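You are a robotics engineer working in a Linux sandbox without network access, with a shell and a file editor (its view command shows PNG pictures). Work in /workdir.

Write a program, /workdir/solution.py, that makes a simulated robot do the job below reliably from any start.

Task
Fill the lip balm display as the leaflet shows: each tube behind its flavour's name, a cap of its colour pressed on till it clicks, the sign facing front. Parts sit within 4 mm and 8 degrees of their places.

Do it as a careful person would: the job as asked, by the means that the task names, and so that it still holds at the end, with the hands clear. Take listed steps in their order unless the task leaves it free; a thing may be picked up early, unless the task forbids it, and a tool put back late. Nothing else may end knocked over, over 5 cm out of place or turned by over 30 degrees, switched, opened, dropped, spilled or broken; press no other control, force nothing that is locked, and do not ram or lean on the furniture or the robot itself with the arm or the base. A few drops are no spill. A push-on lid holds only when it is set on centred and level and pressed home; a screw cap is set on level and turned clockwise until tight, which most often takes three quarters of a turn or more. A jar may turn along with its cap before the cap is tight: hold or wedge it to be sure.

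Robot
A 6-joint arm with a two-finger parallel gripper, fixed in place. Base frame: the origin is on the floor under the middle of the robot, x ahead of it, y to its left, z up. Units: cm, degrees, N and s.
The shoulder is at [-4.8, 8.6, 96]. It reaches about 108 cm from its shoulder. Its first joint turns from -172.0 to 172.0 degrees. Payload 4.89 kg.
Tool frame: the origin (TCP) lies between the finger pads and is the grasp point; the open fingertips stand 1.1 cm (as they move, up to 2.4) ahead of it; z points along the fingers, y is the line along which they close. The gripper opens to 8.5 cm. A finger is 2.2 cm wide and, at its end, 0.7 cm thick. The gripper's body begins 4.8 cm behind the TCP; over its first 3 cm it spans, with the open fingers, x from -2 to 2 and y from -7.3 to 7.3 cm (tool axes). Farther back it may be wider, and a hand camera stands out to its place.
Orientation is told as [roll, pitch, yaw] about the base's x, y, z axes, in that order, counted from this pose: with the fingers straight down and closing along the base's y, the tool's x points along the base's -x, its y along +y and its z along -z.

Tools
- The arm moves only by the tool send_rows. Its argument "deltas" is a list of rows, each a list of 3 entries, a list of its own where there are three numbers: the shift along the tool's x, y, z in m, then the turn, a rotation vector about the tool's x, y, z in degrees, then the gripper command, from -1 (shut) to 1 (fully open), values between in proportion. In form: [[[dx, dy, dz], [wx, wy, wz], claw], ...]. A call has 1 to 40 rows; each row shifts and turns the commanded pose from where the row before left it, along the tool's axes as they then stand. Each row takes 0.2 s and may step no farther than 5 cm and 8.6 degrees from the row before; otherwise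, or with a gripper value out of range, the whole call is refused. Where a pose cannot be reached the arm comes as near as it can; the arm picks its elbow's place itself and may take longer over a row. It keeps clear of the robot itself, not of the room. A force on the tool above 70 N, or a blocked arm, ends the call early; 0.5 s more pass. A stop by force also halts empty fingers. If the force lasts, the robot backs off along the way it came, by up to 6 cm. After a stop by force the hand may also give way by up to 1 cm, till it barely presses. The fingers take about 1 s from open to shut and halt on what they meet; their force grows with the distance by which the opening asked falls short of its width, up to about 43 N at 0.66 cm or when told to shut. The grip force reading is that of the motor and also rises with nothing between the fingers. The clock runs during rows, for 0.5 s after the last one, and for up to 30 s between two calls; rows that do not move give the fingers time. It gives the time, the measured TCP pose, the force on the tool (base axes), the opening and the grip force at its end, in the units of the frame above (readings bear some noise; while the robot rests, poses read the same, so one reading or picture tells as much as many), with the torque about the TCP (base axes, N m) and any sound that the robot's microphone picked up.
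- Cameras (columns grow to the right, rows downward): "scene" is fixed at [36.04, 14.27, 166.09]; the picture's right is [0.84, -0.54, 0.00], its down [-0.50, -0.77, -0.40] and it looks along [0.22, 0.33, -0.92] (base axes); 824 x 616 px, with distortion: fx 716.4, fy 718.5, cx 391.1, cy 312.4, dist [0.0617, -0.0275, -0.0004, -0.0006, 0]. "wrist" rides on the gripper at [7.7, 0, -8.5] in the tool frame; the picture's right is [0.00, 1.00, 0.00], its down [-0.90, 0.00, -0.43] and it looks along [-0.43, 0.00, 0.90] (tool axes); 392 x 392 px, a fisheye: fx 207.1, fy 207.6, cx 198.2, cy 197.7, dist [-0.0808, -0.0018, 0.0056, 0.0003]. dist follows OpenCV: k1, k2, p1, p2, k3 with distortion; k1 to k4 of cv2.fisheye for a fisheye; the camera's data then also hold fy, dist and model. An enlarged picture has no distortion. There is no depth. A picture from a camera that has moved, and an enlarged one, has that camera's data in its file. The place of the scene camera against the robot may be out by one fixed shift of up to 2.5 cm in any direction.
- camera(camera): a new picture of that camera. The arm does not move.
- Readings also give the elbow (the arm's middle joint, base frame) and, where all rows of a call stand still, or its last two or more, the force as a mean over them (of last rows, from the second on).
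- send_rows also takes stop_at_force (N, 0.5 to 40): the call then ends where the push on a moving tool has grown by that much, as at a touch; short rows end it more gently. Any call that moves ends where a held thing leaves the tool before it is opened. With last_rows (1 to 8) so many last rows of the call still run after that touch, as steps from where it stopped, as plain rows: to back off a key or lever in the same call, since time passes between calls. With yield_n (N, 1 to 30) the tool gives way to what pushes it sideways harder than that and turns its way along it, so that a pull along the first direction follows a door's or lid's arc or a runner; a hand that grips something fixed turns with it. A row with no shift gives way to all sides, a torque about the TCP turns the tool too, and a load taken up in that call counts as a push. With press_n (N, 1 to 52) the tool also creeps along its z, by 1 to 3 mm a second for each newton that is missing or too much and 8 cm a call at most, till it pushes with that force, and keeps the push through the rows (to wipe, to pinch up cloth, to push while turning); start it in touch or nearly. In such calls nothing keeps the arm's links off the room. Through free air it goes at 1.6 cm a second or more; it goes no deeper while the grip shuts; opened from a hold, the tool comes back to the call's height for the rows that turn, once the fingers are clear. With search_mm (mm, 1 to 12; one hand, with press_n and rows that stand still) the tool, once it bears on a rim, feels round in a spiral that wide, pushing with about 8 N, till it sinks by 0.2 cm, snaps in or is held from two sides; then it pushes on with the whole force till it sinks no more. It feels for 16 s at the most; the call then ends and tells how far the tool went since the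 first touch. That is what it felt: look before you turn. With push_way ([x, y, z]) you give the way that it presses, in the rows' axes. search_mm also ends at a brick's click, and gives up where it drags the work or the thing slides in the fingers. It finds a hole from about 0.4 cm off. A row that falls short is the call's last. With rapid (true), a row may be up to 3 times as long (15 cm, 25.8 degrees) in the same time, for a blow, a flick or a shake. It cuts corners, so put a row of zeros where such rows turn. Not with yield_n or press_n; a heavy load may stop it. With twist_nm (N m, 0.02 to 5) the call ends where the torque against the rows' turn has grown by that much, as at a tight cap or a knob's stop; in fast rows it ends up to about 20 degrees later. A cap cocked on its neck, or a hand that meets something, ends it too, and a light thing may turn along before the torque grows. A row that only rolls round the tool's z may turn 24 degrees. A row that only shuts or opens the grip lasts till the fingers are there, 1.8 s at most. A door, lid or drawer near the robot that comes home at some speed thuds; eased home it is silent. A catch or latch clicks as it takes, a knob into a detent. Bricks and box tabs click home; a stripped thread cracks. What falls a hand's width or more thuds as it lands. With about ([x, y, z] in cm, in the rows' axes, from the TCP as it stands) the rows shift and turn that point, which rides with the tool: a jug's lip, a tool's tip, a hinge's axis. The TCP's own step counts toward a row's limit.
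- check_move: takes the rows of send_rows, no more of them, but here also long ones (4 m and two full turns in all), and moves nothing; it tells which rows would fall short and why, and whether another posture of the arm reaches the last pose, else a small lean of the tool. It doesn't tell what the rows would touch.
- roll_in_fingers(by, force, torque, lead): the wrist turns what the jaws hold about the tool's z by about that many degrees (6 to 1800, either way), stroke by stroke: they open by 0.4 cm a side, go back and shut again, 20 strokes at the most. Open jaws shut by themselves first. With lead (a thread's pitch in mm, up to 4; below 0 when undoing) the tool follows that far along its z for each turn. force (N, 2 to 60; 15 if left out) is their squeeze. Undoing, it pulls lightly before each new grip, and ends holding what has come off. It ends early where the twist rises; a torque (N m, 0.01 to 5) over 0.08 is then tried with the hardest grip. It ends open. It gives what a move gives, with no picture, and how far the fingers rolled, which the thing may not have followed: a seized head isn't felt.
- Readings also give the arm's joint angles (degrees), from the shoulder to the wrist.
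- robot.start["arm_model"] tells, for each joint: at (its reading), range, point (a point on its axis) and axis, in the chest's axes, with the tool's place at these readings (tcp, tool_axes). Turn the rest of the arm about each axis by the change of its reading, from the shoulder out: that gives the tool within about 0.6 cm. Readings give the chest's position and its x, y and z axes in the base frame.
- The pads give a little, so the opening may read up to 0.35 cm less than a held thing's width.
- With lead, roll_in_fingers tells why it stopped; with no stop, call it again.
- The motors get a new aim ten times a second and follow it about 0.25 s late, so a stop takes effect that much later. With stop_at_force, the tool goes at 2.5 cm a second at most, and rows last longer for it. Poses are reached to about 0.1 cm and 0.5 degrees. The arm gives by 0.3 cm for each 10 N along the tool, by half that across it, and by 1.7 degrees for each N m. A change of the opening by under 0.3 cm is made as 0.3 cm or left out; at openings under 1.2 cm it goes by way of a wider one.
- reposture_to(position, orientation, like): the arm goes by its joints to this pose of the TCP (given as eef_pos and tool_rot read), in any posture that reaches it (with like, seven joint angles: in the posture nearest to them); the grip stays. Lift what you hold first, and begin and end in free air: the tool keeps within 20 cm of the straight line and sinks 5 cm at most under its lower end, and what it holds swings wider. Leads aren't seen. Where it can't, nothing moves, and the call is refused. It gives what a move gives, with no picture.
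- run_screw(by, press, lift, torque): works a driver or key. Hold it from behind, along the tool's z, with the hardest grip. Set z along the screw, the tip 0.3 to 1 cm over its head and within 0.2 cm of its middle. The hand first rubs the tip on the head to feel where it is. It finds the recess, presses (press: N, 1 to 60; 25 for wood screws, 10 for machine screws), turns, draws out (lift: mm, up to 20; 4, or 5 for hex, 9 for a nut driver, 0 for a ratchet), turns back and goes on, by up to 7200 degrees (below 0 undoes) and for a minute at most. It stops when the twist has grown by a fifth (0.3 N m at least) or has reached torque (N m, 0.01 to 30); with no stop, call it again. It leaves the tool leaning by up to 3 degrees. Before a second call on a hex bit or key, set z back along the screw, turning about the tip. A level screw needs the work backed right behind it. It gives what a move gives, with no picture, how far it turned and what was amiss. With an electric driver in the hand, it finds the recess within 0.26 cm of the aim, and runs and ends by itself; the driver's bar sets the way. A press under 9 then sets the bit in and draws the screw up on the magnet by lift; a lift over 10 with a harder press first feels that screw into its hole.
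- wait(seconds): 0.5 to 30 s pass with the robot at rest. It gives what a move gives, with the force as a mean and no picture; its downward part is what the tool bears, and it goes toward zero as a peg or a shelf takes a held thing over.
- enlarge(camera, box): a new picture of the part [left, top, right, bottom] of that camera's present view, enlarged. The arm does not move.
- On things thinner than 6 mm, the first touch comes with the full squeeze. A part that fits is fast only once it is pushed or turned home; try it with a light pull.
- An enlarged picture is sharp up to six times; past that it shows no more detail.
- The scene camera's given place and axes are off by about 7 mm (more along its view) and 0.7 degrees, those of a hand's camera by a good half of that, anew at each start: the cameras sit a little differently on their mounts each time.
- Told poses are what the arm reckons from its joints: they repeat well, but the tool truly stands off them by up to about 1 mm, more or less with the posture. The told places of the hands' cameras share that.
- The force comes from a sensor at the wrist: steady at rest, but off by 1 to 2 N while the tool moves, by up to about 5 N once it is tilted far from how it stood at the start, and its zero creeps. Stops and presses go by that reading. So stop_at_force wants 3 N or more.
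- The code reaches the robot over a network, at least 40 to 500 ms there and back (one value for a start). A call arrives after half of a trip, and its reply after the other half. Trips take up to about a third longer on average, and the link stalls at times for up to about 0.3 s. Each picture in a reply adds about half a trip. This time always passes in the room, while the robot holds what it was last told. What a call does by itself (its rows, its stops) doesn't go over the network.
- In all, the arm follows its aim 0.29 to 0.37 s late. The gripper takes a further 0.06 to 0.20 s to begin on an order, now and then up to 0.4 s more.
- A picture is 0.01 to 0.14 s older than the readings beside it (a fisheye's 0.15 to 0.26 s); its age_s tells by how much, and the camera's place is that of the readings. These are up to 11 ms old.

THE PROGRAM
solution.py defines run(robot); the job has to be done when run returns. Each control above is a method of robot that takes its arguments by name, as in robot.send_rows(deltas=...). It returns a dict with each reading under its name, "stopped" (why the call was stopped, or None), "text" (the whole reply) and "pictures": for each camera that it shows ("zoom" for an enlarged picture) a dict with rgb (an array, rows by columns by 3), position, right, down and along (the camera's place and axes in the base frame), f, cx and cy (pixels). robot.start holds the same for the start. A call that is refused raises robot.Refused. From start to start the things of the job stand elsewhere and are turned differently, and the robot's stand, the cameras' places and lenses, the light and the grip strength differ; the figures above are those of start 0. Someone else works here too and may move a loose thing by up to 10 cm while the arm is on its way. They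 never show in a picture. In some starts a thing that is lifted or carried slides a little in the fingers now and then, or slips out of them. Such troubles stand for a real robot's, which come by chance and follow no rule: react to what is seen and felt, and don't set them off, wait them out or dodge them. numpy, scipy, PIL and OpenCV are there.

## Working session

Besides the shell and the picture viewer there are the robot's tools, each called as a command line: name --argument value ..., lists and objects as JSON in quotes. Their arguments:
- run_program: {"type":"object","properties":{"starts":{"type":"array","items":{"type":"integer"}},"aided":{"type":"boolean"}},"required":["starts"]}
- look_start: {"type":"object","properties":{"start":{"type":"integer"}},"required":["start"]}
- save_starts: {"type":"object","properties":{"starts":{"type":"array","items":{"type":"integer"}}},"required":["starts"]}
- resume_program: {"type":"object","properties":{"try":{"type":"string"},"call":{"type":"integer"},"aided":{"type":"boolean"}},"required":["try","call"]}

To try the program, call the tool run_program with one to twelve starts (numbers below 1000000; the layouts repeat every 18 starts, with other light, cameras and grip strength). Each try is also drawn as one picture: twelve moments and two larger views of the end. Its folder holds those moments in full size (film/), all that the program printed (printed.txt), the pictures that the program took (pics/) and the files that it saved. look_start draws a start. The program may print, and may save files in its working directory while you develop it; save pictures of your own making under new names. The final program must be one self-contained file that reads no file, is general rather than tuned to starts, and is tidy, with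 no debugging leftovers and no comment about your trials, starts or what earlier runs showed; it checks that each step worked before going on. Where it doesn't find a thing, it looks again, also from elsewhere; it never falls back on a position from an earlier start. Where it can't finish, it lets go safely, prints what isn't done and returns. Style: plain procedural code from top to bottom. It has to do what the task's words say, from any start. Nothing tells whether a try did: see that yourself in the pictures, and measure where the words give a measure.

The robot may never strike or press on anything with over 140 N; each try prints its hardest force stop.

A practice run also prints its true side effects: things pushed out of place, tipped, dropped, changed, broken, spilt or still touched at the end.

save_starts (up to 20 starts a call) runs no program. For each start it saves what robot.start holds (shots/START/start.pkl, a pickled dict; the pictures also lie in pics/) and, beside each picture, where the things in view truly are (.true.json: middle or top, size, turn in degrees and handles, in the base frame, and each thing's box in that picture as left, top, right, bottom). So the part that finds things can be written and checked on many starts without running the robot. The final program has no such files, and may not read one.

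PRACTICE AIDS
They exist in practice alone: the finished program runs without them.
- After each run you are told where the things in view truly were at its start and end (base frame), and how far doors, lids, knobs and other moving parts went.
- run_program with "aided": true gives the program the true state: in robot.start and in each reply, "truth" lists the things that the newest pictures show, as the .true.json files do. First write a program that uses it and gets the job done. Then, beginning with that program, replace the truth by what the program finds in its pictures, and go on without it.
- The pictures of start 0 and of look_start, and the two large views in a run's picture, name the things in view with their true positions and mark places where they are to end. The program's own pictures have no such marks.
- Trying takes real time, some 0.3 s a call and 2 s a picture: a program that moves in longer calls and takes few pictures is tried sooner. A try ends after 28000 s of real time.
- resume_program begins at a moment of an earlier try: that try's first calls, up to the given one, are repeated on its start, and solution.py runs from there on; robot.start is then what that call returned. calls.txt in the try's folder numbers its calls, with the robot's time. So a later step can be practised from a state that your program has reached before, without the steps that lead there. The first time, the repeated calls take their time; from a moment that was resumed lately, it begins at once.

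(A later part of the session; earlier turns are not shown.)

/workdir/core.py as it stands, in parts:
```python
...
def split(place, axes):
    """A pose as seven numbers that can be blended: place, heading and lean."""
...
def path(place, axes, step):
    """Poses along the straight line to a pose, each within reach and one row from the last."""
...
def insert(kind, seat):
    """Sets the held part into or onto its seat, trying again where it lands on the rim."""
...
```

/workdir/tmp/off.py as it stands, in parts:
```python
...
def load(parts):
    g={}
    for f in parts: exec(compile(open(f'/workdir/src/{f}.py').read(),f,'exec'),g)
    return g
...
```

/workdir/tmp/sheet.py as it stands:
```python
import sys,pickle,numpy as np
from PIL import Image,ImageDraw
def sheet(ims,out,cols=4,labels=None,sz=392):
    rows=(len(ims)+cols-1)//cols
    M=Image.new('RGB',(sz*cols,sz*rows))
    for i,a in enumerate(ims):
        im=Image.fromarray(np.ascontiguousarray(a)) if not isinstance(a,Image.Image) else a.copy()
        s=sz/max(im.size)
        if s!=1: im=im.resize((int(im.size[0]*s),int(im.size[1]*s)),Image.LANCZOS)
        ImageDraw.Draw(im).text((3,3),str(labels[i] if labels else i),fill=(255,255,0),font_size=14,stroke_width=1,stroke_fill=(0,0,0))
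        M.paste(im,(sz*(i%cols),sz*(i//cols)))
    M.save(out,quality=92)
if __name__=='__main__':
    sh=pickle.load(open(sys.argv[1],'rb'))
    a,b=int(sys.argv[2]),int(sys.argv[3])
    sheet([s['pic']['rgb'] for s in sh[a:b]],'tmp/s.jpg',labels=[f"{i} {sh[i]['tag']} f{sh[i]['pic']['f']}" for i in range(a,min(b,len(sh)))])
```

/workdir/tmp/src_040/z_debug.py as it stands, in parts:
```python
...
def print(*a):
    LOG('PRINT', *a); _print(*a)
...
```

View /workdir/tmp/s.jpg

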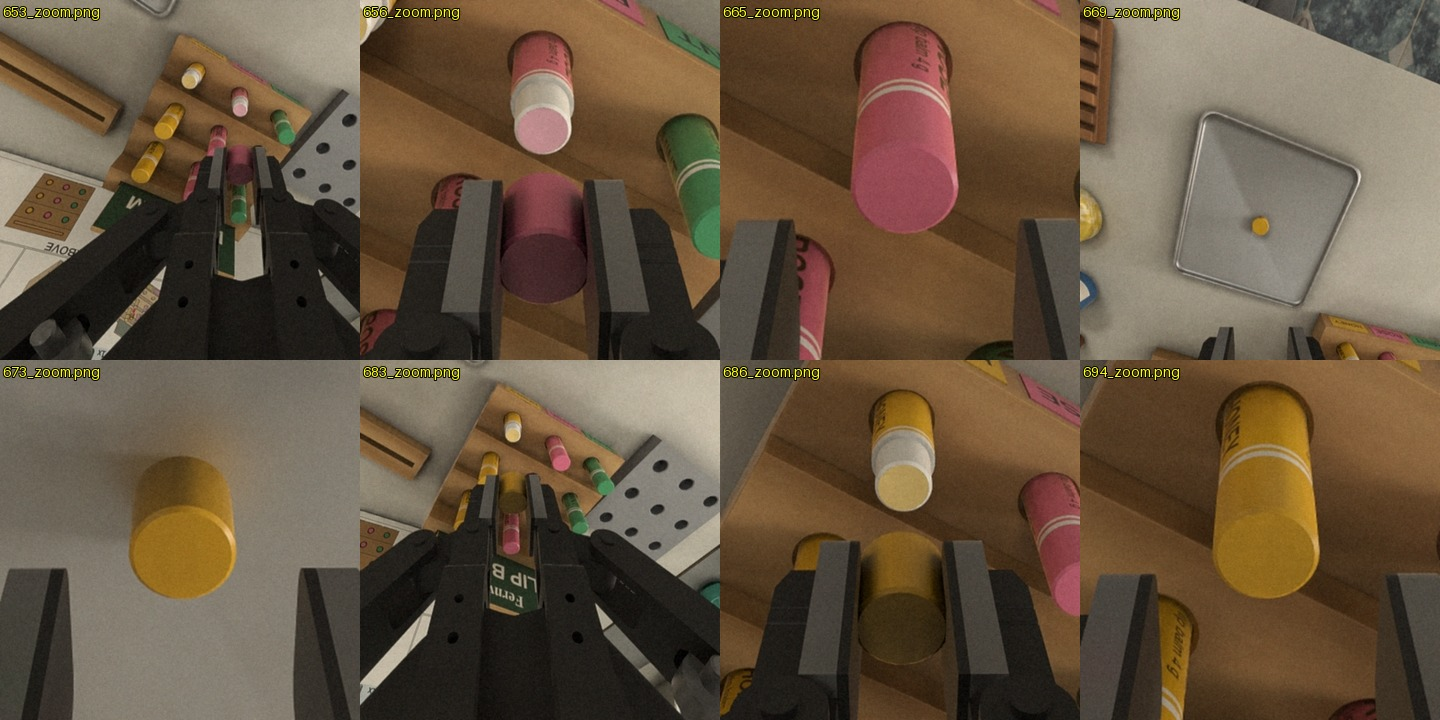

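```bash
cd /workdir; cat > tmp/ends.py <<'E'
import glob,cv2,sys
import numpy as np
sys.path.insert(0,'tmp')
from sheet import sheet
pre=sys.argv[1]
ds=sorted(glob.glob(f'runs/{pre}_start*'))
ims=[];labs=[]
for d in ds:
    im=cv2.imread(d+'/film.png')[600:1000,760:1160][...,::-1]
    fs=sorted(glob.glob(d+'/pics/*.png'))
    ims.append(cv2.imread(fs[-3])[...,::-1].copy()); labs.append(d[-5:]+' '+fs[-3].split('/')[-1])
sheet(ims,'tmp/s.jpg',cols=4,labels=labs,sz=400)
ims=[];labs=[]
for d in ds:
    fs=sorted(glob.glob(d+'/pics/*.png'))
    ims.append(cv2.imread(fs[-1])[...,::-1].copy()); labs.append(d[-5:]+' '+fs[-1].split('/')[-1])
sheet(ims,'tmp/s2.jpg',cols=6,labels=labs,sz=240)
E
python3 tmp/ends.py 040
```

```text
(no output)
```

View /workdir/tmp/s.jpg

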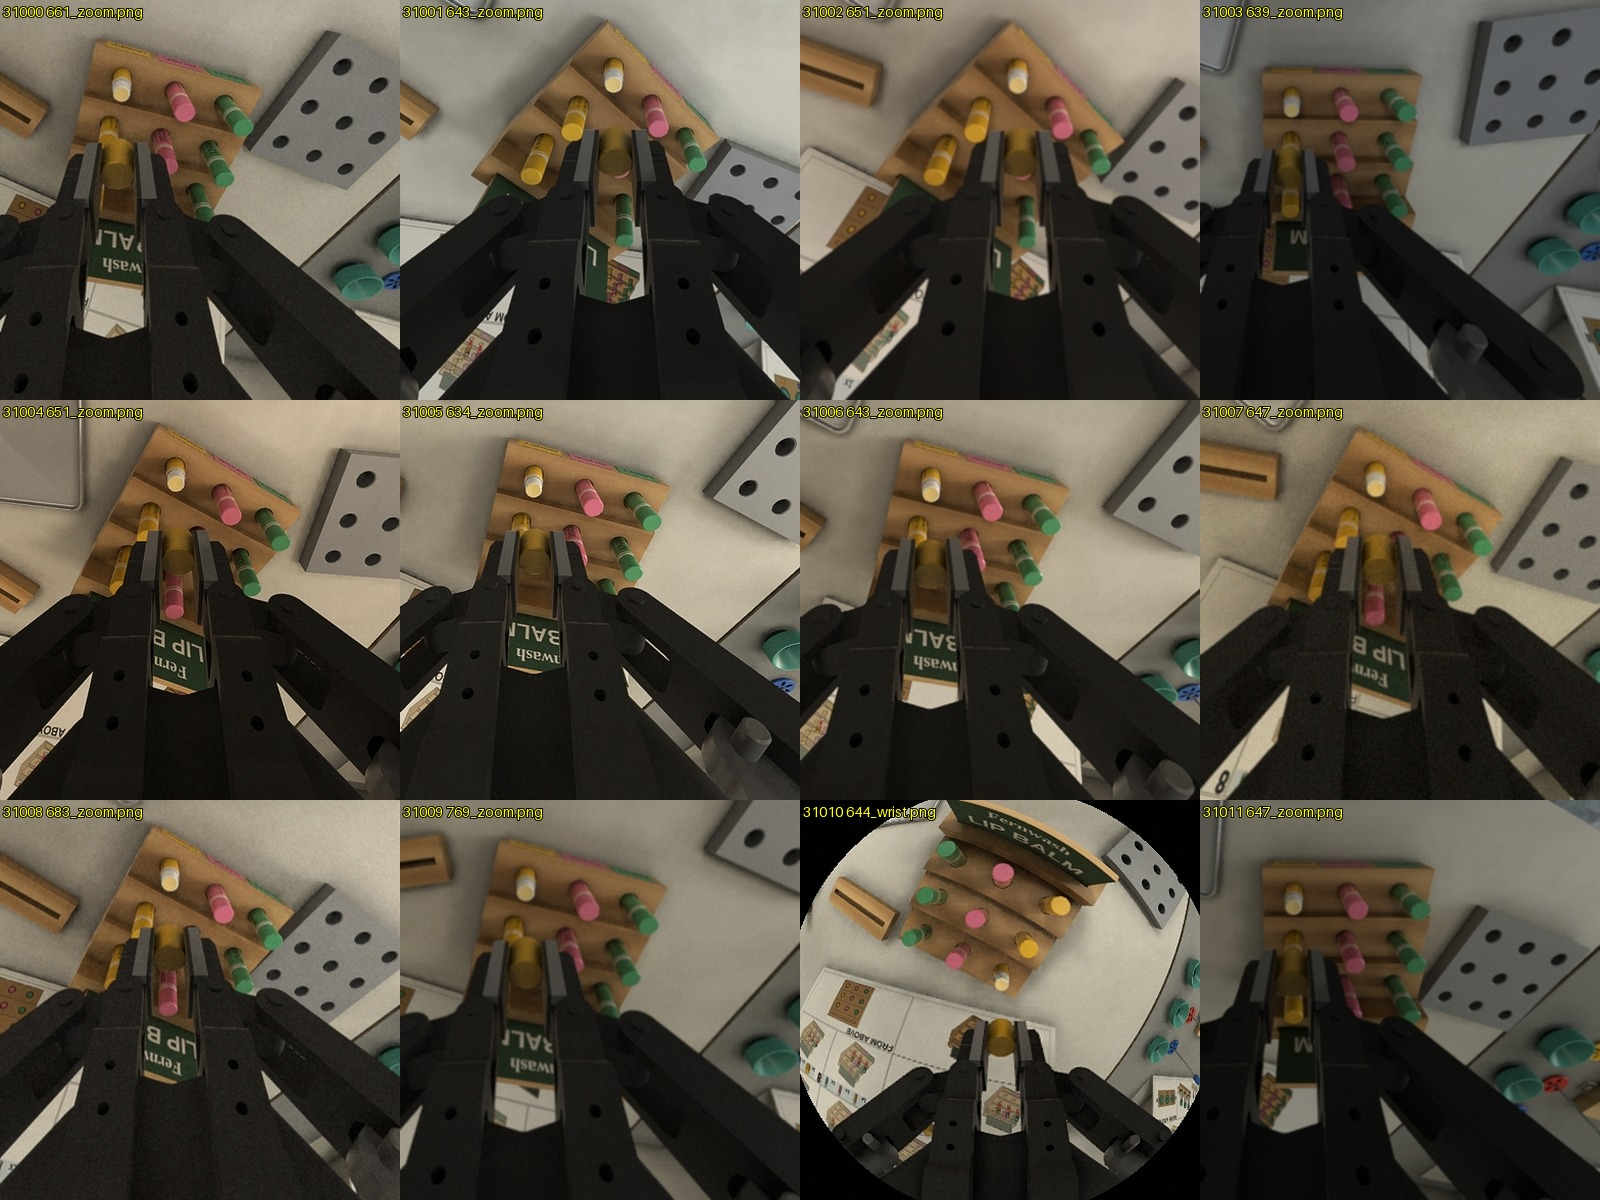

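View /workdir/tmp/s2.jpg

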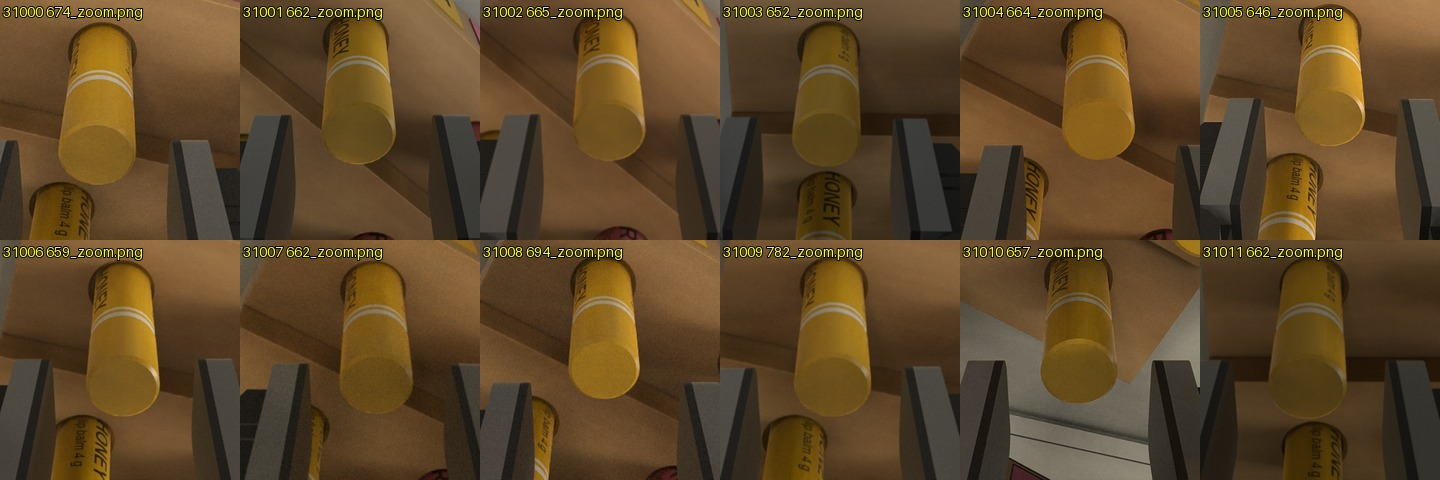

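```bash
cd /workdir; cat runs/040_start31008/pics/694_zoom.json | head -40; cat runs/040_start31008/pics/686_zoom.json | tr -d '\n ' ; echo; grep -n "def " solution.py | head -120
```

```text
{"position": [49.71, 34.93, 94.79], "right": [-0.5295, 0.8483, -0.0011], "down": [0.7626, 0.4765, 0.4375], "along": [0.3716, 0.2309, -0.8992], "f": 1140.2, "cx": 198.5, "cy": 127.4, "age_s": 0.211}{"position":[49.8,34.92,96.22],"right":[-0.5318,0.8468,-0.004],"down":[0.7633,0.4814,0.4308],"along":[0.3667,0.2261,-0.9024],"f":818.1,"cx":192.3,"cy":123.2,"age_s":0.215}
35:def spin(vector):
40:def spin_of(axes):
45:def unit(vector):
49:def wrap(angle):
53:def bearing(vector):
57:def yaw_of(pose):
61:def level(angle):
66:def at_height(place, height):
70:def world(pose, points):
74:def local(pose, points):
78:def attitude(heading, tilt=0.0):
85:def posture(place, axes):
95:def outward(place):
100:def within_reach(place, axes):
110:def tool():
116:def send(poses, **guard):
136:def split(place, axes):
145:def path(place, axes, step):
159:def move(place, axes=None, step=4.0, **guard):
165:def grip(opening):
172:def go(place, axes=None, step=4.0):
179:def rise():
187:def travel(place, axes):
192:def lower(place, axes):
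200:def hover(place, axes):
206:def settle(place, axes, ahead, tolerance):
221:def sink(depth, force, step=0.1):
231:def view_of(picture):
245:def camera(view):
250:def pixels(view, rays):
260:def project(view, points):
265:def sample(image, spots):
272:def colours(view, points):
277:def look(middle=None, radius=None):
290:def in_sight(view, points):
307:def line(start, end, face, other, smooth=0, gap=0.5):
315:def ring(radius, height, face=0, count=36):
322:def barrel(radius, low, high):
328:def plate(width, near, far, height, gap=0.5):
335:def shifted(shape, place):
339:def edges(view, shape, pose):
348:def normals(view, points, directions):
355:def nudged(pose, step, pivot):
361:def edge_field(across, down):
367:def search(view, shape, pose, span, tries=25000):
402:def match(view, shape, pose, reach):
423:def refine(views, shape, pose, span, mount=(0,) * 6, starts=None):
430:    def trial(q):
434:    def misses(q):
452:def likeness(view, shape, pose):
457:def locate(view, shape, pose, span):
463:def board(length, thickness, low, high):
508:def tint(rgb):
514:def coloured(rgb, hue, tolerance, least, most=1.0):
520:def flavoured(rgb, kind, flavour):
526:def painted(rgb, flavour):
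532:def flavour_of(view, kind, foot):
543:def white_of(view):
550:def from_above(view, middle, radius, cell):
557:def peaks(places, response, window, least):
567:def spot_display(view, doubt):
580:def spot_sign(view):
590:def before_display(view, places):
597:def on_side_of(view, foot, other, kind):
604:def spot_parts(view, kind, middle, radius):
621:def spot_patches(views, kind, flavour, middle, reach, cell):
639:def on_display(x, y, z):
644:def display_blocks(pose):
652:def all_blocks():
658:def clearance(points, blocks):
668:def unhidden(view, shape, pose, display):
675:def display_shape(view, pose):
682:def overlook(middle, aside=0.0, turn=0.0):
690:def locate_display(guess, span):
696:def find_display(near, doubt):
711:def follow_display():
721:def front_view(y, z, x=0.0):
727:def viewpoints():
740:def calibrate():
757:def centre_on_fingers():
769:def read_labels(view):
779:def find_sign():
791:def view_of_seat(kind, seat):
798:def sign_in_slot(seat):
805:def printed_side(view, pose):
813:def survey(kind, flavour, attempt):
840:def grasp(kind, foot, heading, tilt):
847:def over(kind):
854:def hand_points(opening):
863:def strain(place, axes, lift, blocks, opening=PRE_OPEN):
871:def effort(kind, foot, heading, tilt, blocks):
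880:def best_heading(kind, foot, tilt, blocks):
889:def take(kind, foot, heading, tilt, flip=0):
905:def pick_sign(pose, seat):
926:def parts_in_stock(kind, flavour, attempt):
941:def next_in_stock(kind, flavour, attempt):
951:def pick_round(kind, flavour, foot, seat):
970:def tipped(kind, middle, heading, tip):
976:def top_of_cap(views, middle, axis):
985:def fit_fallen(views, kind, patch):
1004:def views_round(place, radius=None):
1013:def astray(place):
1019:def examine(kind, flavour, guess):
1033:def find_fallen(kind, flavour, near):
1048:def pinch(middle, heading, tilt):
1054:def free_place():
1076:def pinch_from_above(kind, middle, axis, missed):
1090:def shift(hand, opening, pose, goal):
1112:def stand_up(kind, flavour, near, cramped):
1149:def pick(kind, flavour, seat, attempt):
1166:def holding(foot, heading):
1172:def held_foot():
1177:def square_up():
1187:def measure_held(view, kind):
1203:def measure_sign():
1221:def measure_entry(kind, seat, turn):
1236:def approach(kind, seat):
1247:def insert(kind, seat):
1270:def release(kind):
1277:def press_home(kind, seat):
```

```bash
cd /workdir; sed -n 1,34p solution.py; sed -n 1236,1400p solution.py
```

```text
"""Fill the lip balm display: the sign first, then row by row the tubes and their caps.

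Lengths are in cm and angles in degrees. A pose is a pair (place, axes) in the base frame.
"""
import functools
import itertools
from types import SimpleNamespace

import cv2
import numpy as np
from scipy import ndimage
from scipy.spatial.transform import Rotation

# The arm and the hand.
SHOULDER = np.array([6.0, 0.0, 0.0])    # from the chest
SIDE_STEP, WRIST_LINK, HAND_LINK = 13.4, 10.0, 24.2
STRETCH = 80.8                          # the most that is asked from shoulder to wrist
ROLL = 165.0                            # the most that is asked of the last joint
FULL_OPEN = 8.5
FINGERTIP = 2.35                        # ahead of the TCP
LENS = np.array([7.7, 0.0, -8.5])       # the wrist camera in the tool frame
PRE_OPEN = 2.8                          # the opening that goes round a part
TALLEST = 15.3                          # what is carried stays this high above the table
TILTS = (0, 5, 10, 15, 20, 25, 30)      # of the fingers against a standing part
SIDES = (0, 70, -70)                    # turns of the hand, for seeing past the fingers
TUMBLE = -50.0                          # their tilt before a fallen part gets a quarter turn
DOWN = np.diag([-1.0, 1.0, -1.0])
UP = np.array([0.0, 0.0, 1.0])

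S = SimpleNamespace()                   # what is known of the robot and the room


# ---------------------------------------------------------------- geometry

def approach(kind, seat):
    """Carries the part to above its seat, following the display. Returns its turn against that."""
    for _ in range(3):
        foot, yaw = on_display(*seat), yaw_of(S.display)
        heading = yaw if kind is SIGNS else best_heading(kind, foot, S.tilt, display_blocks(S.display))[1]
        travel(*holding(foot, heading))
        if follow_display():
            return heading - yaw
    raise RuntimeError("the display does not stay in its place")


def insert(kind, seat):
    """Sets the held part into or onto its seat, trying again where it lands on the rim."""
    turn = approach(kind, seat)
    for miss in [(0, 0)] * 2 + [(0.08, 0), (-0.08, 0), (0, 0.06), (0, -0.06), (0.16, 0), (-0.16, 0)]:
        entry = measure_sign() if kind is SIGNS else measure_entry(kind, seat, turn)
        if entry is None:
            turn = approach(kind, seat)
            continue
        heading = yaw_of(S.display) + turn
        place, axes = holding(entry + spin(heading * UP) @ [*miss, 0.35], heading)
        lower(place + 0.35 * UP, axes)
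        settle(place, axes, S.held[0][2], 0.035)
        sink(kind.depth + 0.7, 4)
        if kind is not CAPS and 0.3 < entry[2] - held_foot()[2] < kind.depth - 0.25:
            sink(kind.depth, 9)
        if entry[2] - held_foot()[2] > kind.sunk:
            if kind is CAPS and "snap" not in S.heard:
                sink(1.6, 26)
            return
        go(S.aim[0] + (kind.sunk + 0.6) * UP)
    raise RuntimeError(f"the {kind.name} would not go home")


def release(kind):
    """Opens the fingers and lifts them clear of the part."""
    S.held, S.let_go = None, S.aim[0]
    grip(PRE_OPEN)
    go(S.aim[0] + over(kind))


def press_home(kind, seat):
    """Presses on top of a part with the shut fingertips."""
    top, axes = on_display(*seat) + kind.height * UP, S.aim[1]
    tip = np.r_[np.clip(-12 * axes[2, :2], [-0.8, -0.4], [0.8, 0.4]), FINGERTIP]
    hover(top + 2.5 * UP - axes @ tip, axes)
    grip(0.0)
    sink(3.8, 34 if kind is CAPS else 8)
    go(top + 2.5 * UP - axes @ tip, axes)
    grip(PRE_OPEN)


def stands_at(view, kind, foot, tolerance):
    """Whether a view shows a tube or cap upright on a place of the display."""
    pose, like = locate(view, kind.standing, (foot, S.display[1]), [0.4, 0.4, 0.3, 1, 1, 0])
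    return like > 0.4 and np.linalg.norm(world(pose, kind.height * UP) - foot - kind.height * UP) < tolerance


def seated(kind, seat):
    """Whether a part stands in its seat, seen from where the hand is or else from the front."""
    if kind is SIGNS:
        pose, top = sign_in_slot(seat), on_display(*seat)[2] + kind.height
        return pose is not None and world(pose, kind.top[:, :3])[:, 2].max() < top + 0.4
    foot = on_display(*seat)
    return (stands_at(look(foot + (kind.height - 1) * UP, 2.6), kind, foot, 0.45)
            or stands_at(view_of_seat(kind, seat), kind, on_display(*seat), 0.55))


def capped(flavour, seat):
    """Whether a cap hides the white neck of the tube at a seat."""
    foot = on_display(*seat)
    travel(*front_view(seat[1] - 2, seat[2] + CAPS.height + 11, seat[0]))
    view = look(foot + UP, 3)
    toward = bearing(camera(view)[0] - foot)
    neck = [foot + 0.66 * level(toward + turn) + z * UP for turn in (-25, 0, 25) for z in (0.9, 1.0, 1.1)]
    return painted(colours(view, np.array(neck)), flavour).mean() > 0.5


def secure(kind, flavour, seat):
    """Whether a part that has left the fingers is home. One that sits loose is pressed home."""
    if (kind is not CAPS or "snap" in S.heard) and seated(kind, seat):
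        return True
    if kind is CAPS and not capped(flavour, seat):
        return False
    press_home(kind, seat)
    if kind is CAPS:
        return capped(flavour, seat) and ("snap" in S.heard or seated(kind, seat))
    return seated(kind, seat)


def fit(kind, flavour, seat):
    """Fetches one part and seats it."""
    for attempt in range(10):
        try:
            if S.held is None and S.let_go is None:
                pick(kind, flavour, seat, attempt)
            if S.held is not None:
                insert(kind, seat)
                release(kind)
            home, place, S.let_go = secure(kind, flavour, seat), S.let_go, None
            if home:
                return
            S.fallen[kind.name, flavour] = at_height(place, S.table + 3)
        except RuntimeError as trouble:
            print(f"Trying again: {trouble}.")
            if S.held is not None and grip(0.0) < 0.3:
                release(kind)
    raise LookupError(f"the {flavour} {kind.name} could not be seated")


def put_back(kind):
    """Sets the held part down where it was taken from."""
    place, axes = holding(*S.origin)
    travel(place, axes)
    settle(at_height(place, S.aim[0][2]), axes, S.held[0][2], 0.05)
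    sink(S.aim[0][2] - place[2] + 0.5, 4)
    release(kind)


# ---------------------------------------------------------------- the job

def begin(robot):
    """Takes in the start, and returns the place that the scene camera looks at."""
    start, wrist, scene = robot.start, *(robot.start["pictures"][name] for name in ("wrist", "scene"))
    S.robot, S.reading, S.heard, S.opening = robot, start, "", FULL_OPEN
    S.aim, S.held, S.let_go, S.white, S.mount = tool(), None, None, None, np.zeros(6)
    S.stock, S.waiting, S.fallen, S.fitted = {}, {"tube": [], "cap": []}, {}, []
    S.shoulder = np.array(start["chest position"]) + SHOULDER
    S.table = S.shoulder[2] - 21
    S.fisheye = view_of(wrist)
    axes = Rotation.from_matrix(np.array([wrist["right"], wrist["down"], wrist["along"]]).T).as_matrix()
    S.lens = local(S.aim, wrist["position"]), S.aim[1].T @ axes
    return scene["position"] + scene["along"] * (S.table + 10 - scene["position"][2]) / scene["along"][2]


def leaflet_steps(flavours):
    """The sign, then from the back row to the front its tubes and its caps: (kind, flavour, seat)."""
    steps = [(SIGNS, "display", SLOT - SIGNS.depth * UP)]
    for y, z in ROWS:
        for kind, height in ((TUBES, z - TUBES.depth), (CAPS, z - TUBES.depth + TUBES.height - CAPS.depth)):
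            steps += [(kind, flavour, np.array([x, y, height])) for x, flavour in zip(COLUMNS, flavours)]
    return steps


def run(robot):
    middle, steps = begin(robot), leaflet_steps(HUES)
    try:
        find_display(middle, 4)
        steps = leaflet_steps(read_labels(calibrate()))
        centre_on_fingers()
        while steps:
            kind, flavour, seat = steps[0]
            fit(kind, flavour, seat)
            S.fitted = [part for part in S.fitted if np.any(part[1][:2] != seat[:2])] + [(kind, seat)]
            steps.pop(0)
    except (LookupError, RuntimeError, ValueError, robot.Refused) as trouble:
        print(f"Stopped: {trouble}. Not done:",
              ", ".join(f"{flavour} {kind.name} at {seat[:2]}" for kind, flavour, seat in steps))
    try:
        S.aim = tool()
        if S.held is not None:
            put_back(steps[0][0])
        go(at_height(S.aim[0], S.table + 30))
    except (RuntimeError, robot.Refused) as trouble:
        print(f"The hand could not be taken clear: {trouble}.")
```

```bash
cd /workdir; cat > tmp/capsheet.py <<'E'
import glob,cv2,sys,json
import numpy as np
pre=sys.argv[1]
ds=sorted(glob.glob(f'runs/{pre}_start*'))
rows=[]
for d in ds:
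    js=sorted(glob.glob(d+'/pics/*zoom.json'))
    last=json.load(open(js[-1]))
    sel=[]
    for j in js:
        c=json.load(open(j))
        if abs(c['f']-last['f'])<70 and np.linalg.norm(np.array(c['position'][:2])-last['position'][:2])<24:
            sel.append((j,c))
    print(d,[ (j.split('/')[-1][:3],round(c['f']),round(c['position'][2],1)) for j,c in sel] if '-v' in sys.argv else len(sel))
    rows.append((d,sel))
E
python3 tmp/capsheet.py 040 -v | head -3 | cut -c1-900; python3 tmp/capsheet.py 040
```

```text
runs/040_start31000 [('230', 1052, 95.3), ('266', 1048, 95.9), ('297', 1043, 95.8), ('425', 1052, 94.7), ('455', 1054, 94.8), ('484', 1045, 94.7), ('519', 1123, 91.7), ('614', 1048, 93.7), ('644', 1048, 93.5), ('674', 1054, 93.5)]
runs/040_start31001 [('217', 1052, 95.9), ('269', 1046, 95.8), ('303', 1037, 95.8), ('426', 1043, 94.6), ('454', 1048, 94.7), ('598', 1050, 93.5), ('662', 1046, 93.5)]
runs/040_start31002 [('225', 1045, 95.8), ('259', 1054, 95.8), ('293', 1045, 95.8), ('416', 1052, 94.6), ('453', 1041, 94.5), ('483', 1052, 94.7), ('603', 1045, 93.3), ('635', 1034, 93.2), ('665', 1035, 93.3)]
runs/040_start31000 10
runs/040_start31001 7
runs/040_start31002 9
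runs/040_start31003 9
runs/040_start31004 28
runs/040_start31005 9
runs/040_start31006 9
runs/040_start31007 9
runs/040_start31008 27
runs/040_start31009 10
runs/040_start31010 9
runs/040_start31011 9
```

```bash
cd /workdir; cat > tmp/capsheet.py <<'E'
import glob,cv2,sys,json
import numpy as np
pre=sys.argv[1]
ds=sorted(glob.glob(f'runs/{pre}_start*'))
rows=[]
W=125
for d in ds:
    js=sorted(glob.glob(d+'/pics/*zoom.json'))
    last=json.load(open(js[-1]))
    sel=[]
    for j in js:
        c=json.load(open(j))
        dz=c['position'][2]-last['position'][2]
        if abs(c['f']-last['f'])<45 and np.linalg.norm(np.array(c['position'][:2])-last['position'][:2])<19 and -0.6<dz<3.0:
            sel.append(j)
    row=np.zeros((W,W*12,3),np.uint8)
    for i,j in enumerate(sel[:12]):
        im=cv2.imread(j[:-4]+'png'); h=im.shape[0]
        im=cv2.resize(im[:int(h*.8),int(h*.1):int(h*.9)],(W,W),interpolation=cv2.INTER_AREA)
        cv2.putText(im,d[-5:]+' '+j.split('/')[-1][:3],(2,W-4),0,0.4,(255,255,255),1)
        row[:,i*W:(i+1)*W]=im
    print(d,len(sel))
    rows.append(row)
cv2.imwrite('tmp/s.jpg',np.vstack(rows),[1,92])
E
python3 tmp/capsheet.py 040
```

```text
runs/040_start31000 9
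runs/040_start31001 7
runs/040_start31002 9
runs/040_start31003 9
runs/040_start31004 15
runs/040_start31005 9
runs/040_start31006 9
runs/040_start31007 9
runs/040_start31008 12
runs/040_start31009 9
runs/040_start31010 9
runs/040_start31011 9
```

View /workdir/tmp/s.jpg

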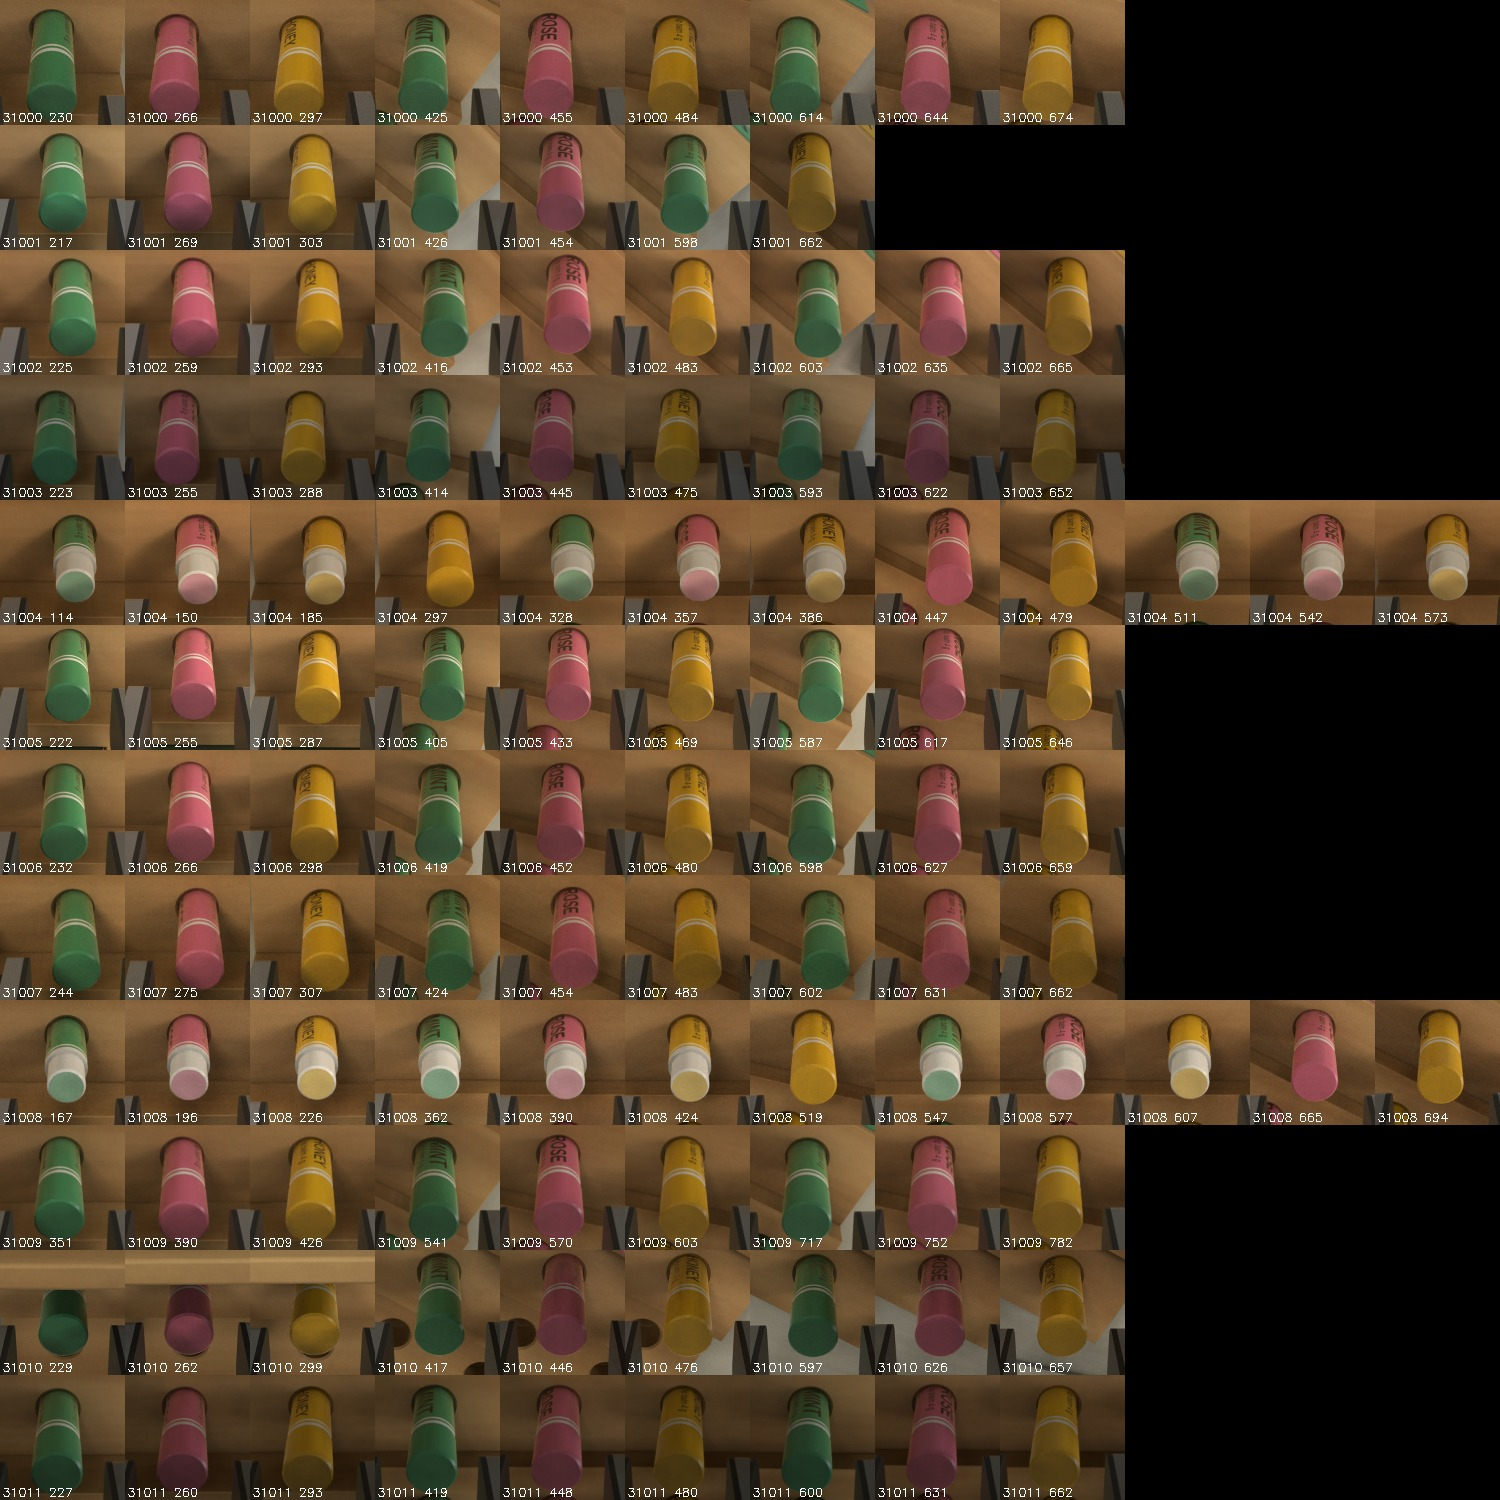

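```bash
cd /workdir; python3 - <<'E'
import glob,cv2,json,numpy as np
W=125;rows=[]
for s in (31001,31004,31008):
    d=f'runs/040_start{s}'
    js=sorted(glob.glob(d+'/pics/*zoom.json'))
    last=json.load(open(js[-1]))
    sel=[]
    for j in js:
        c=json.load(open(j))
        dz=c['position'][2]-last['position'][2]
        if abs(c['f']-last['f'])<130 and np.linalg.norm(np.array(c['position'][:2])-last['position'][:2])<22 and -1.6<dz<3.5: sel.append(j)
    print(s,len(sel))
    for k in range(0,len(sel),10):
        row=np.zeros((W,W*10,3),np.uint8)
        for i,j in enumerate(sel[k:k+10]):
            im=cv2.imread(j[:-4]+'png'); h=im.shape[0]
            im=cv2.resize(im[:int(h*.8),int(h*.1):int(h*.9)],(W,W),interpolation=cv2.INTER_AREA)
            cv2.putText(im,d[-5:]+' '+j.split('/')[-1][:3],(2,W-4),0,0.4,(255,255,255),1)
            row[:,i*W:(i+1)*W]=im
        rows.append(row)
cv2.imwrite('tmp/s2.jpg',np.vstack(rows),[1,92])
import sys; sys.path.insert(0,'tmp')
from sheet import sheet
fs=[f for f in sorted(glob.glob('runs/040_start31008/pics/*.png')) if 55<=int(f.split('/')[-1][:3])<=167]
print(len(fs))
sheet([cv2.imread(f)[...,::-1].copy() for f in fs[:32]],'tmp/s.jpg',cols=8,labels=[f.split('/')[-1] for f in fs[:32]],sz=200)
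E
```

```text
31001 20
31004 21
31008 23
27
```

View /workdir/tmp/s2.jpg

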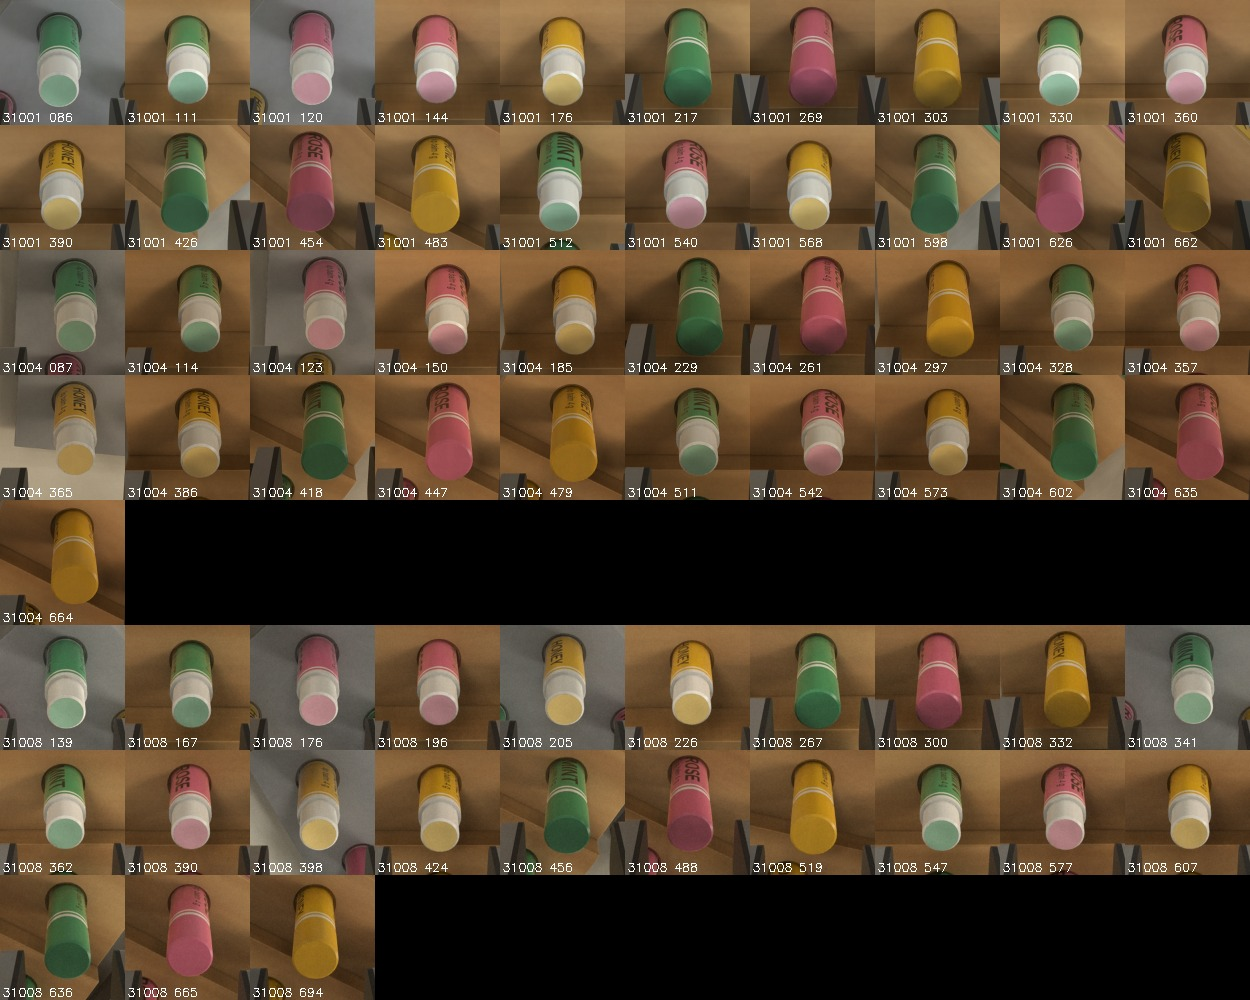

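View /workdir/tmp/s.jpg

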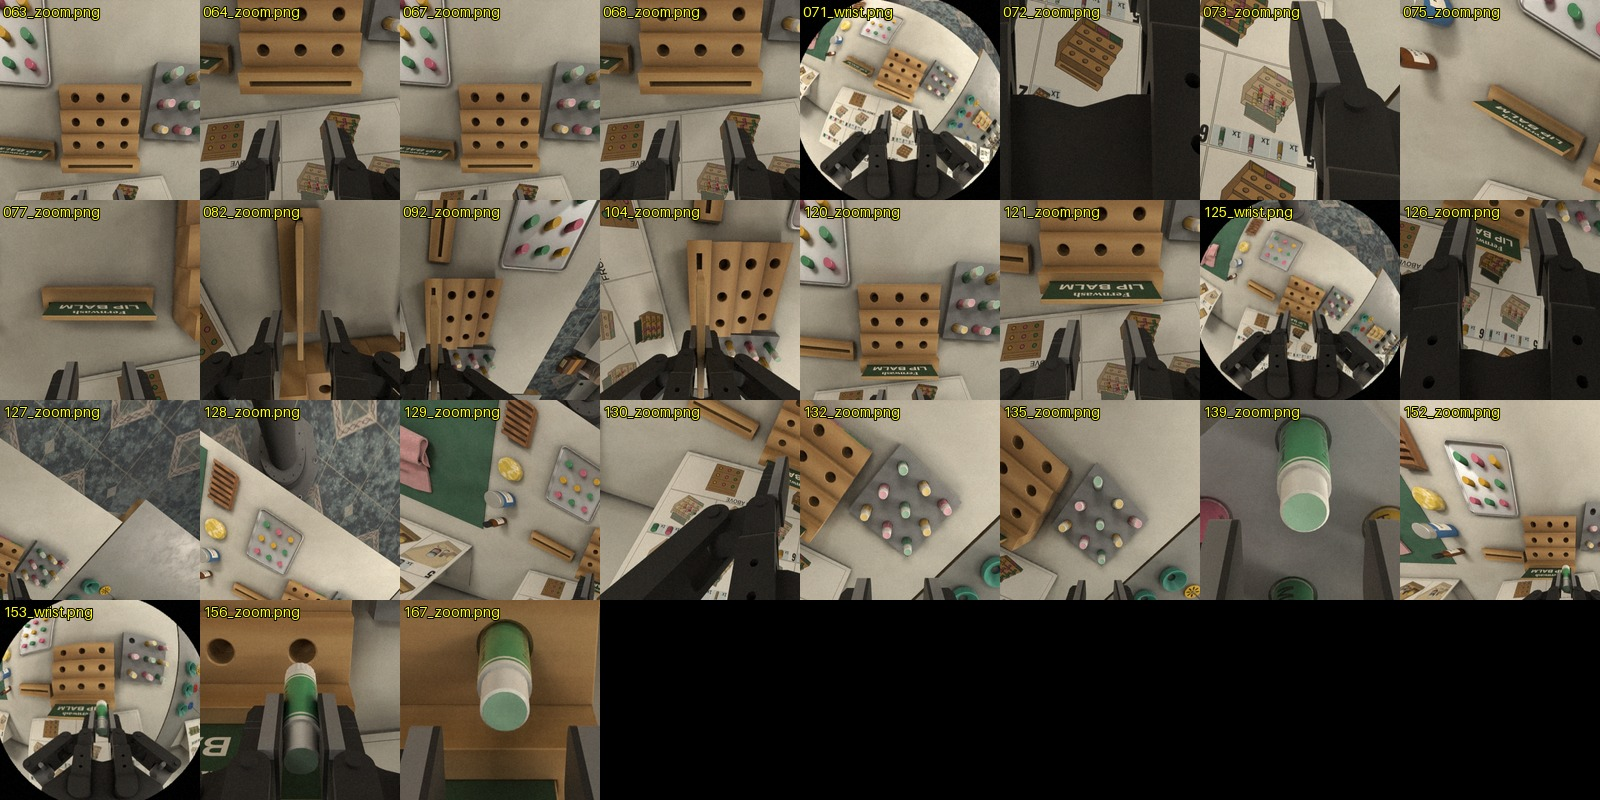

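```bash
cd /workdir; python3 - <<'E'
import glob,cv2,json,numpy as np
import sys; sys.path.insert(0,'tmp')
from sheet import sheet
fs=[f for f in sorted(glob.glob('runs/040_start31008/pics/*.png')) if 20<=int(f.split('/')[-1][:3])<=64]
fs2=[f for f in sorted(glob.glob('runs/040_start31009/pics/*.png')) if 140<=int(f.split('/')[-1][:3])<=320]
print(len(fs),len(fs2))
sheet([cv2.imread(f)[...,::-1].copy() for f in fs[-16:]],'tmp/s.jpg',cols=8,labels=[f.split('/')[-1] for f in fs[-16:]],sz=200)
sheet([cv2.imread(f)[...,::-1].copy() for f in fs2[:48]],'tmp/s2.jpg',cols=8,labels=[f.split('/')[-1] for f in fs2[:48]],sz=190)
E
cat runs/040_start31009/printed.txt | head
```

```text
9 41
Trying again: stopped in row 8: the held thing left the tool; the commanded pose is now the measured one.
Trying again: stopped in row 4: the force on the tool changed by as much as was asked; the commanded pose now lies on the row's line, as far along as the tool got.
```

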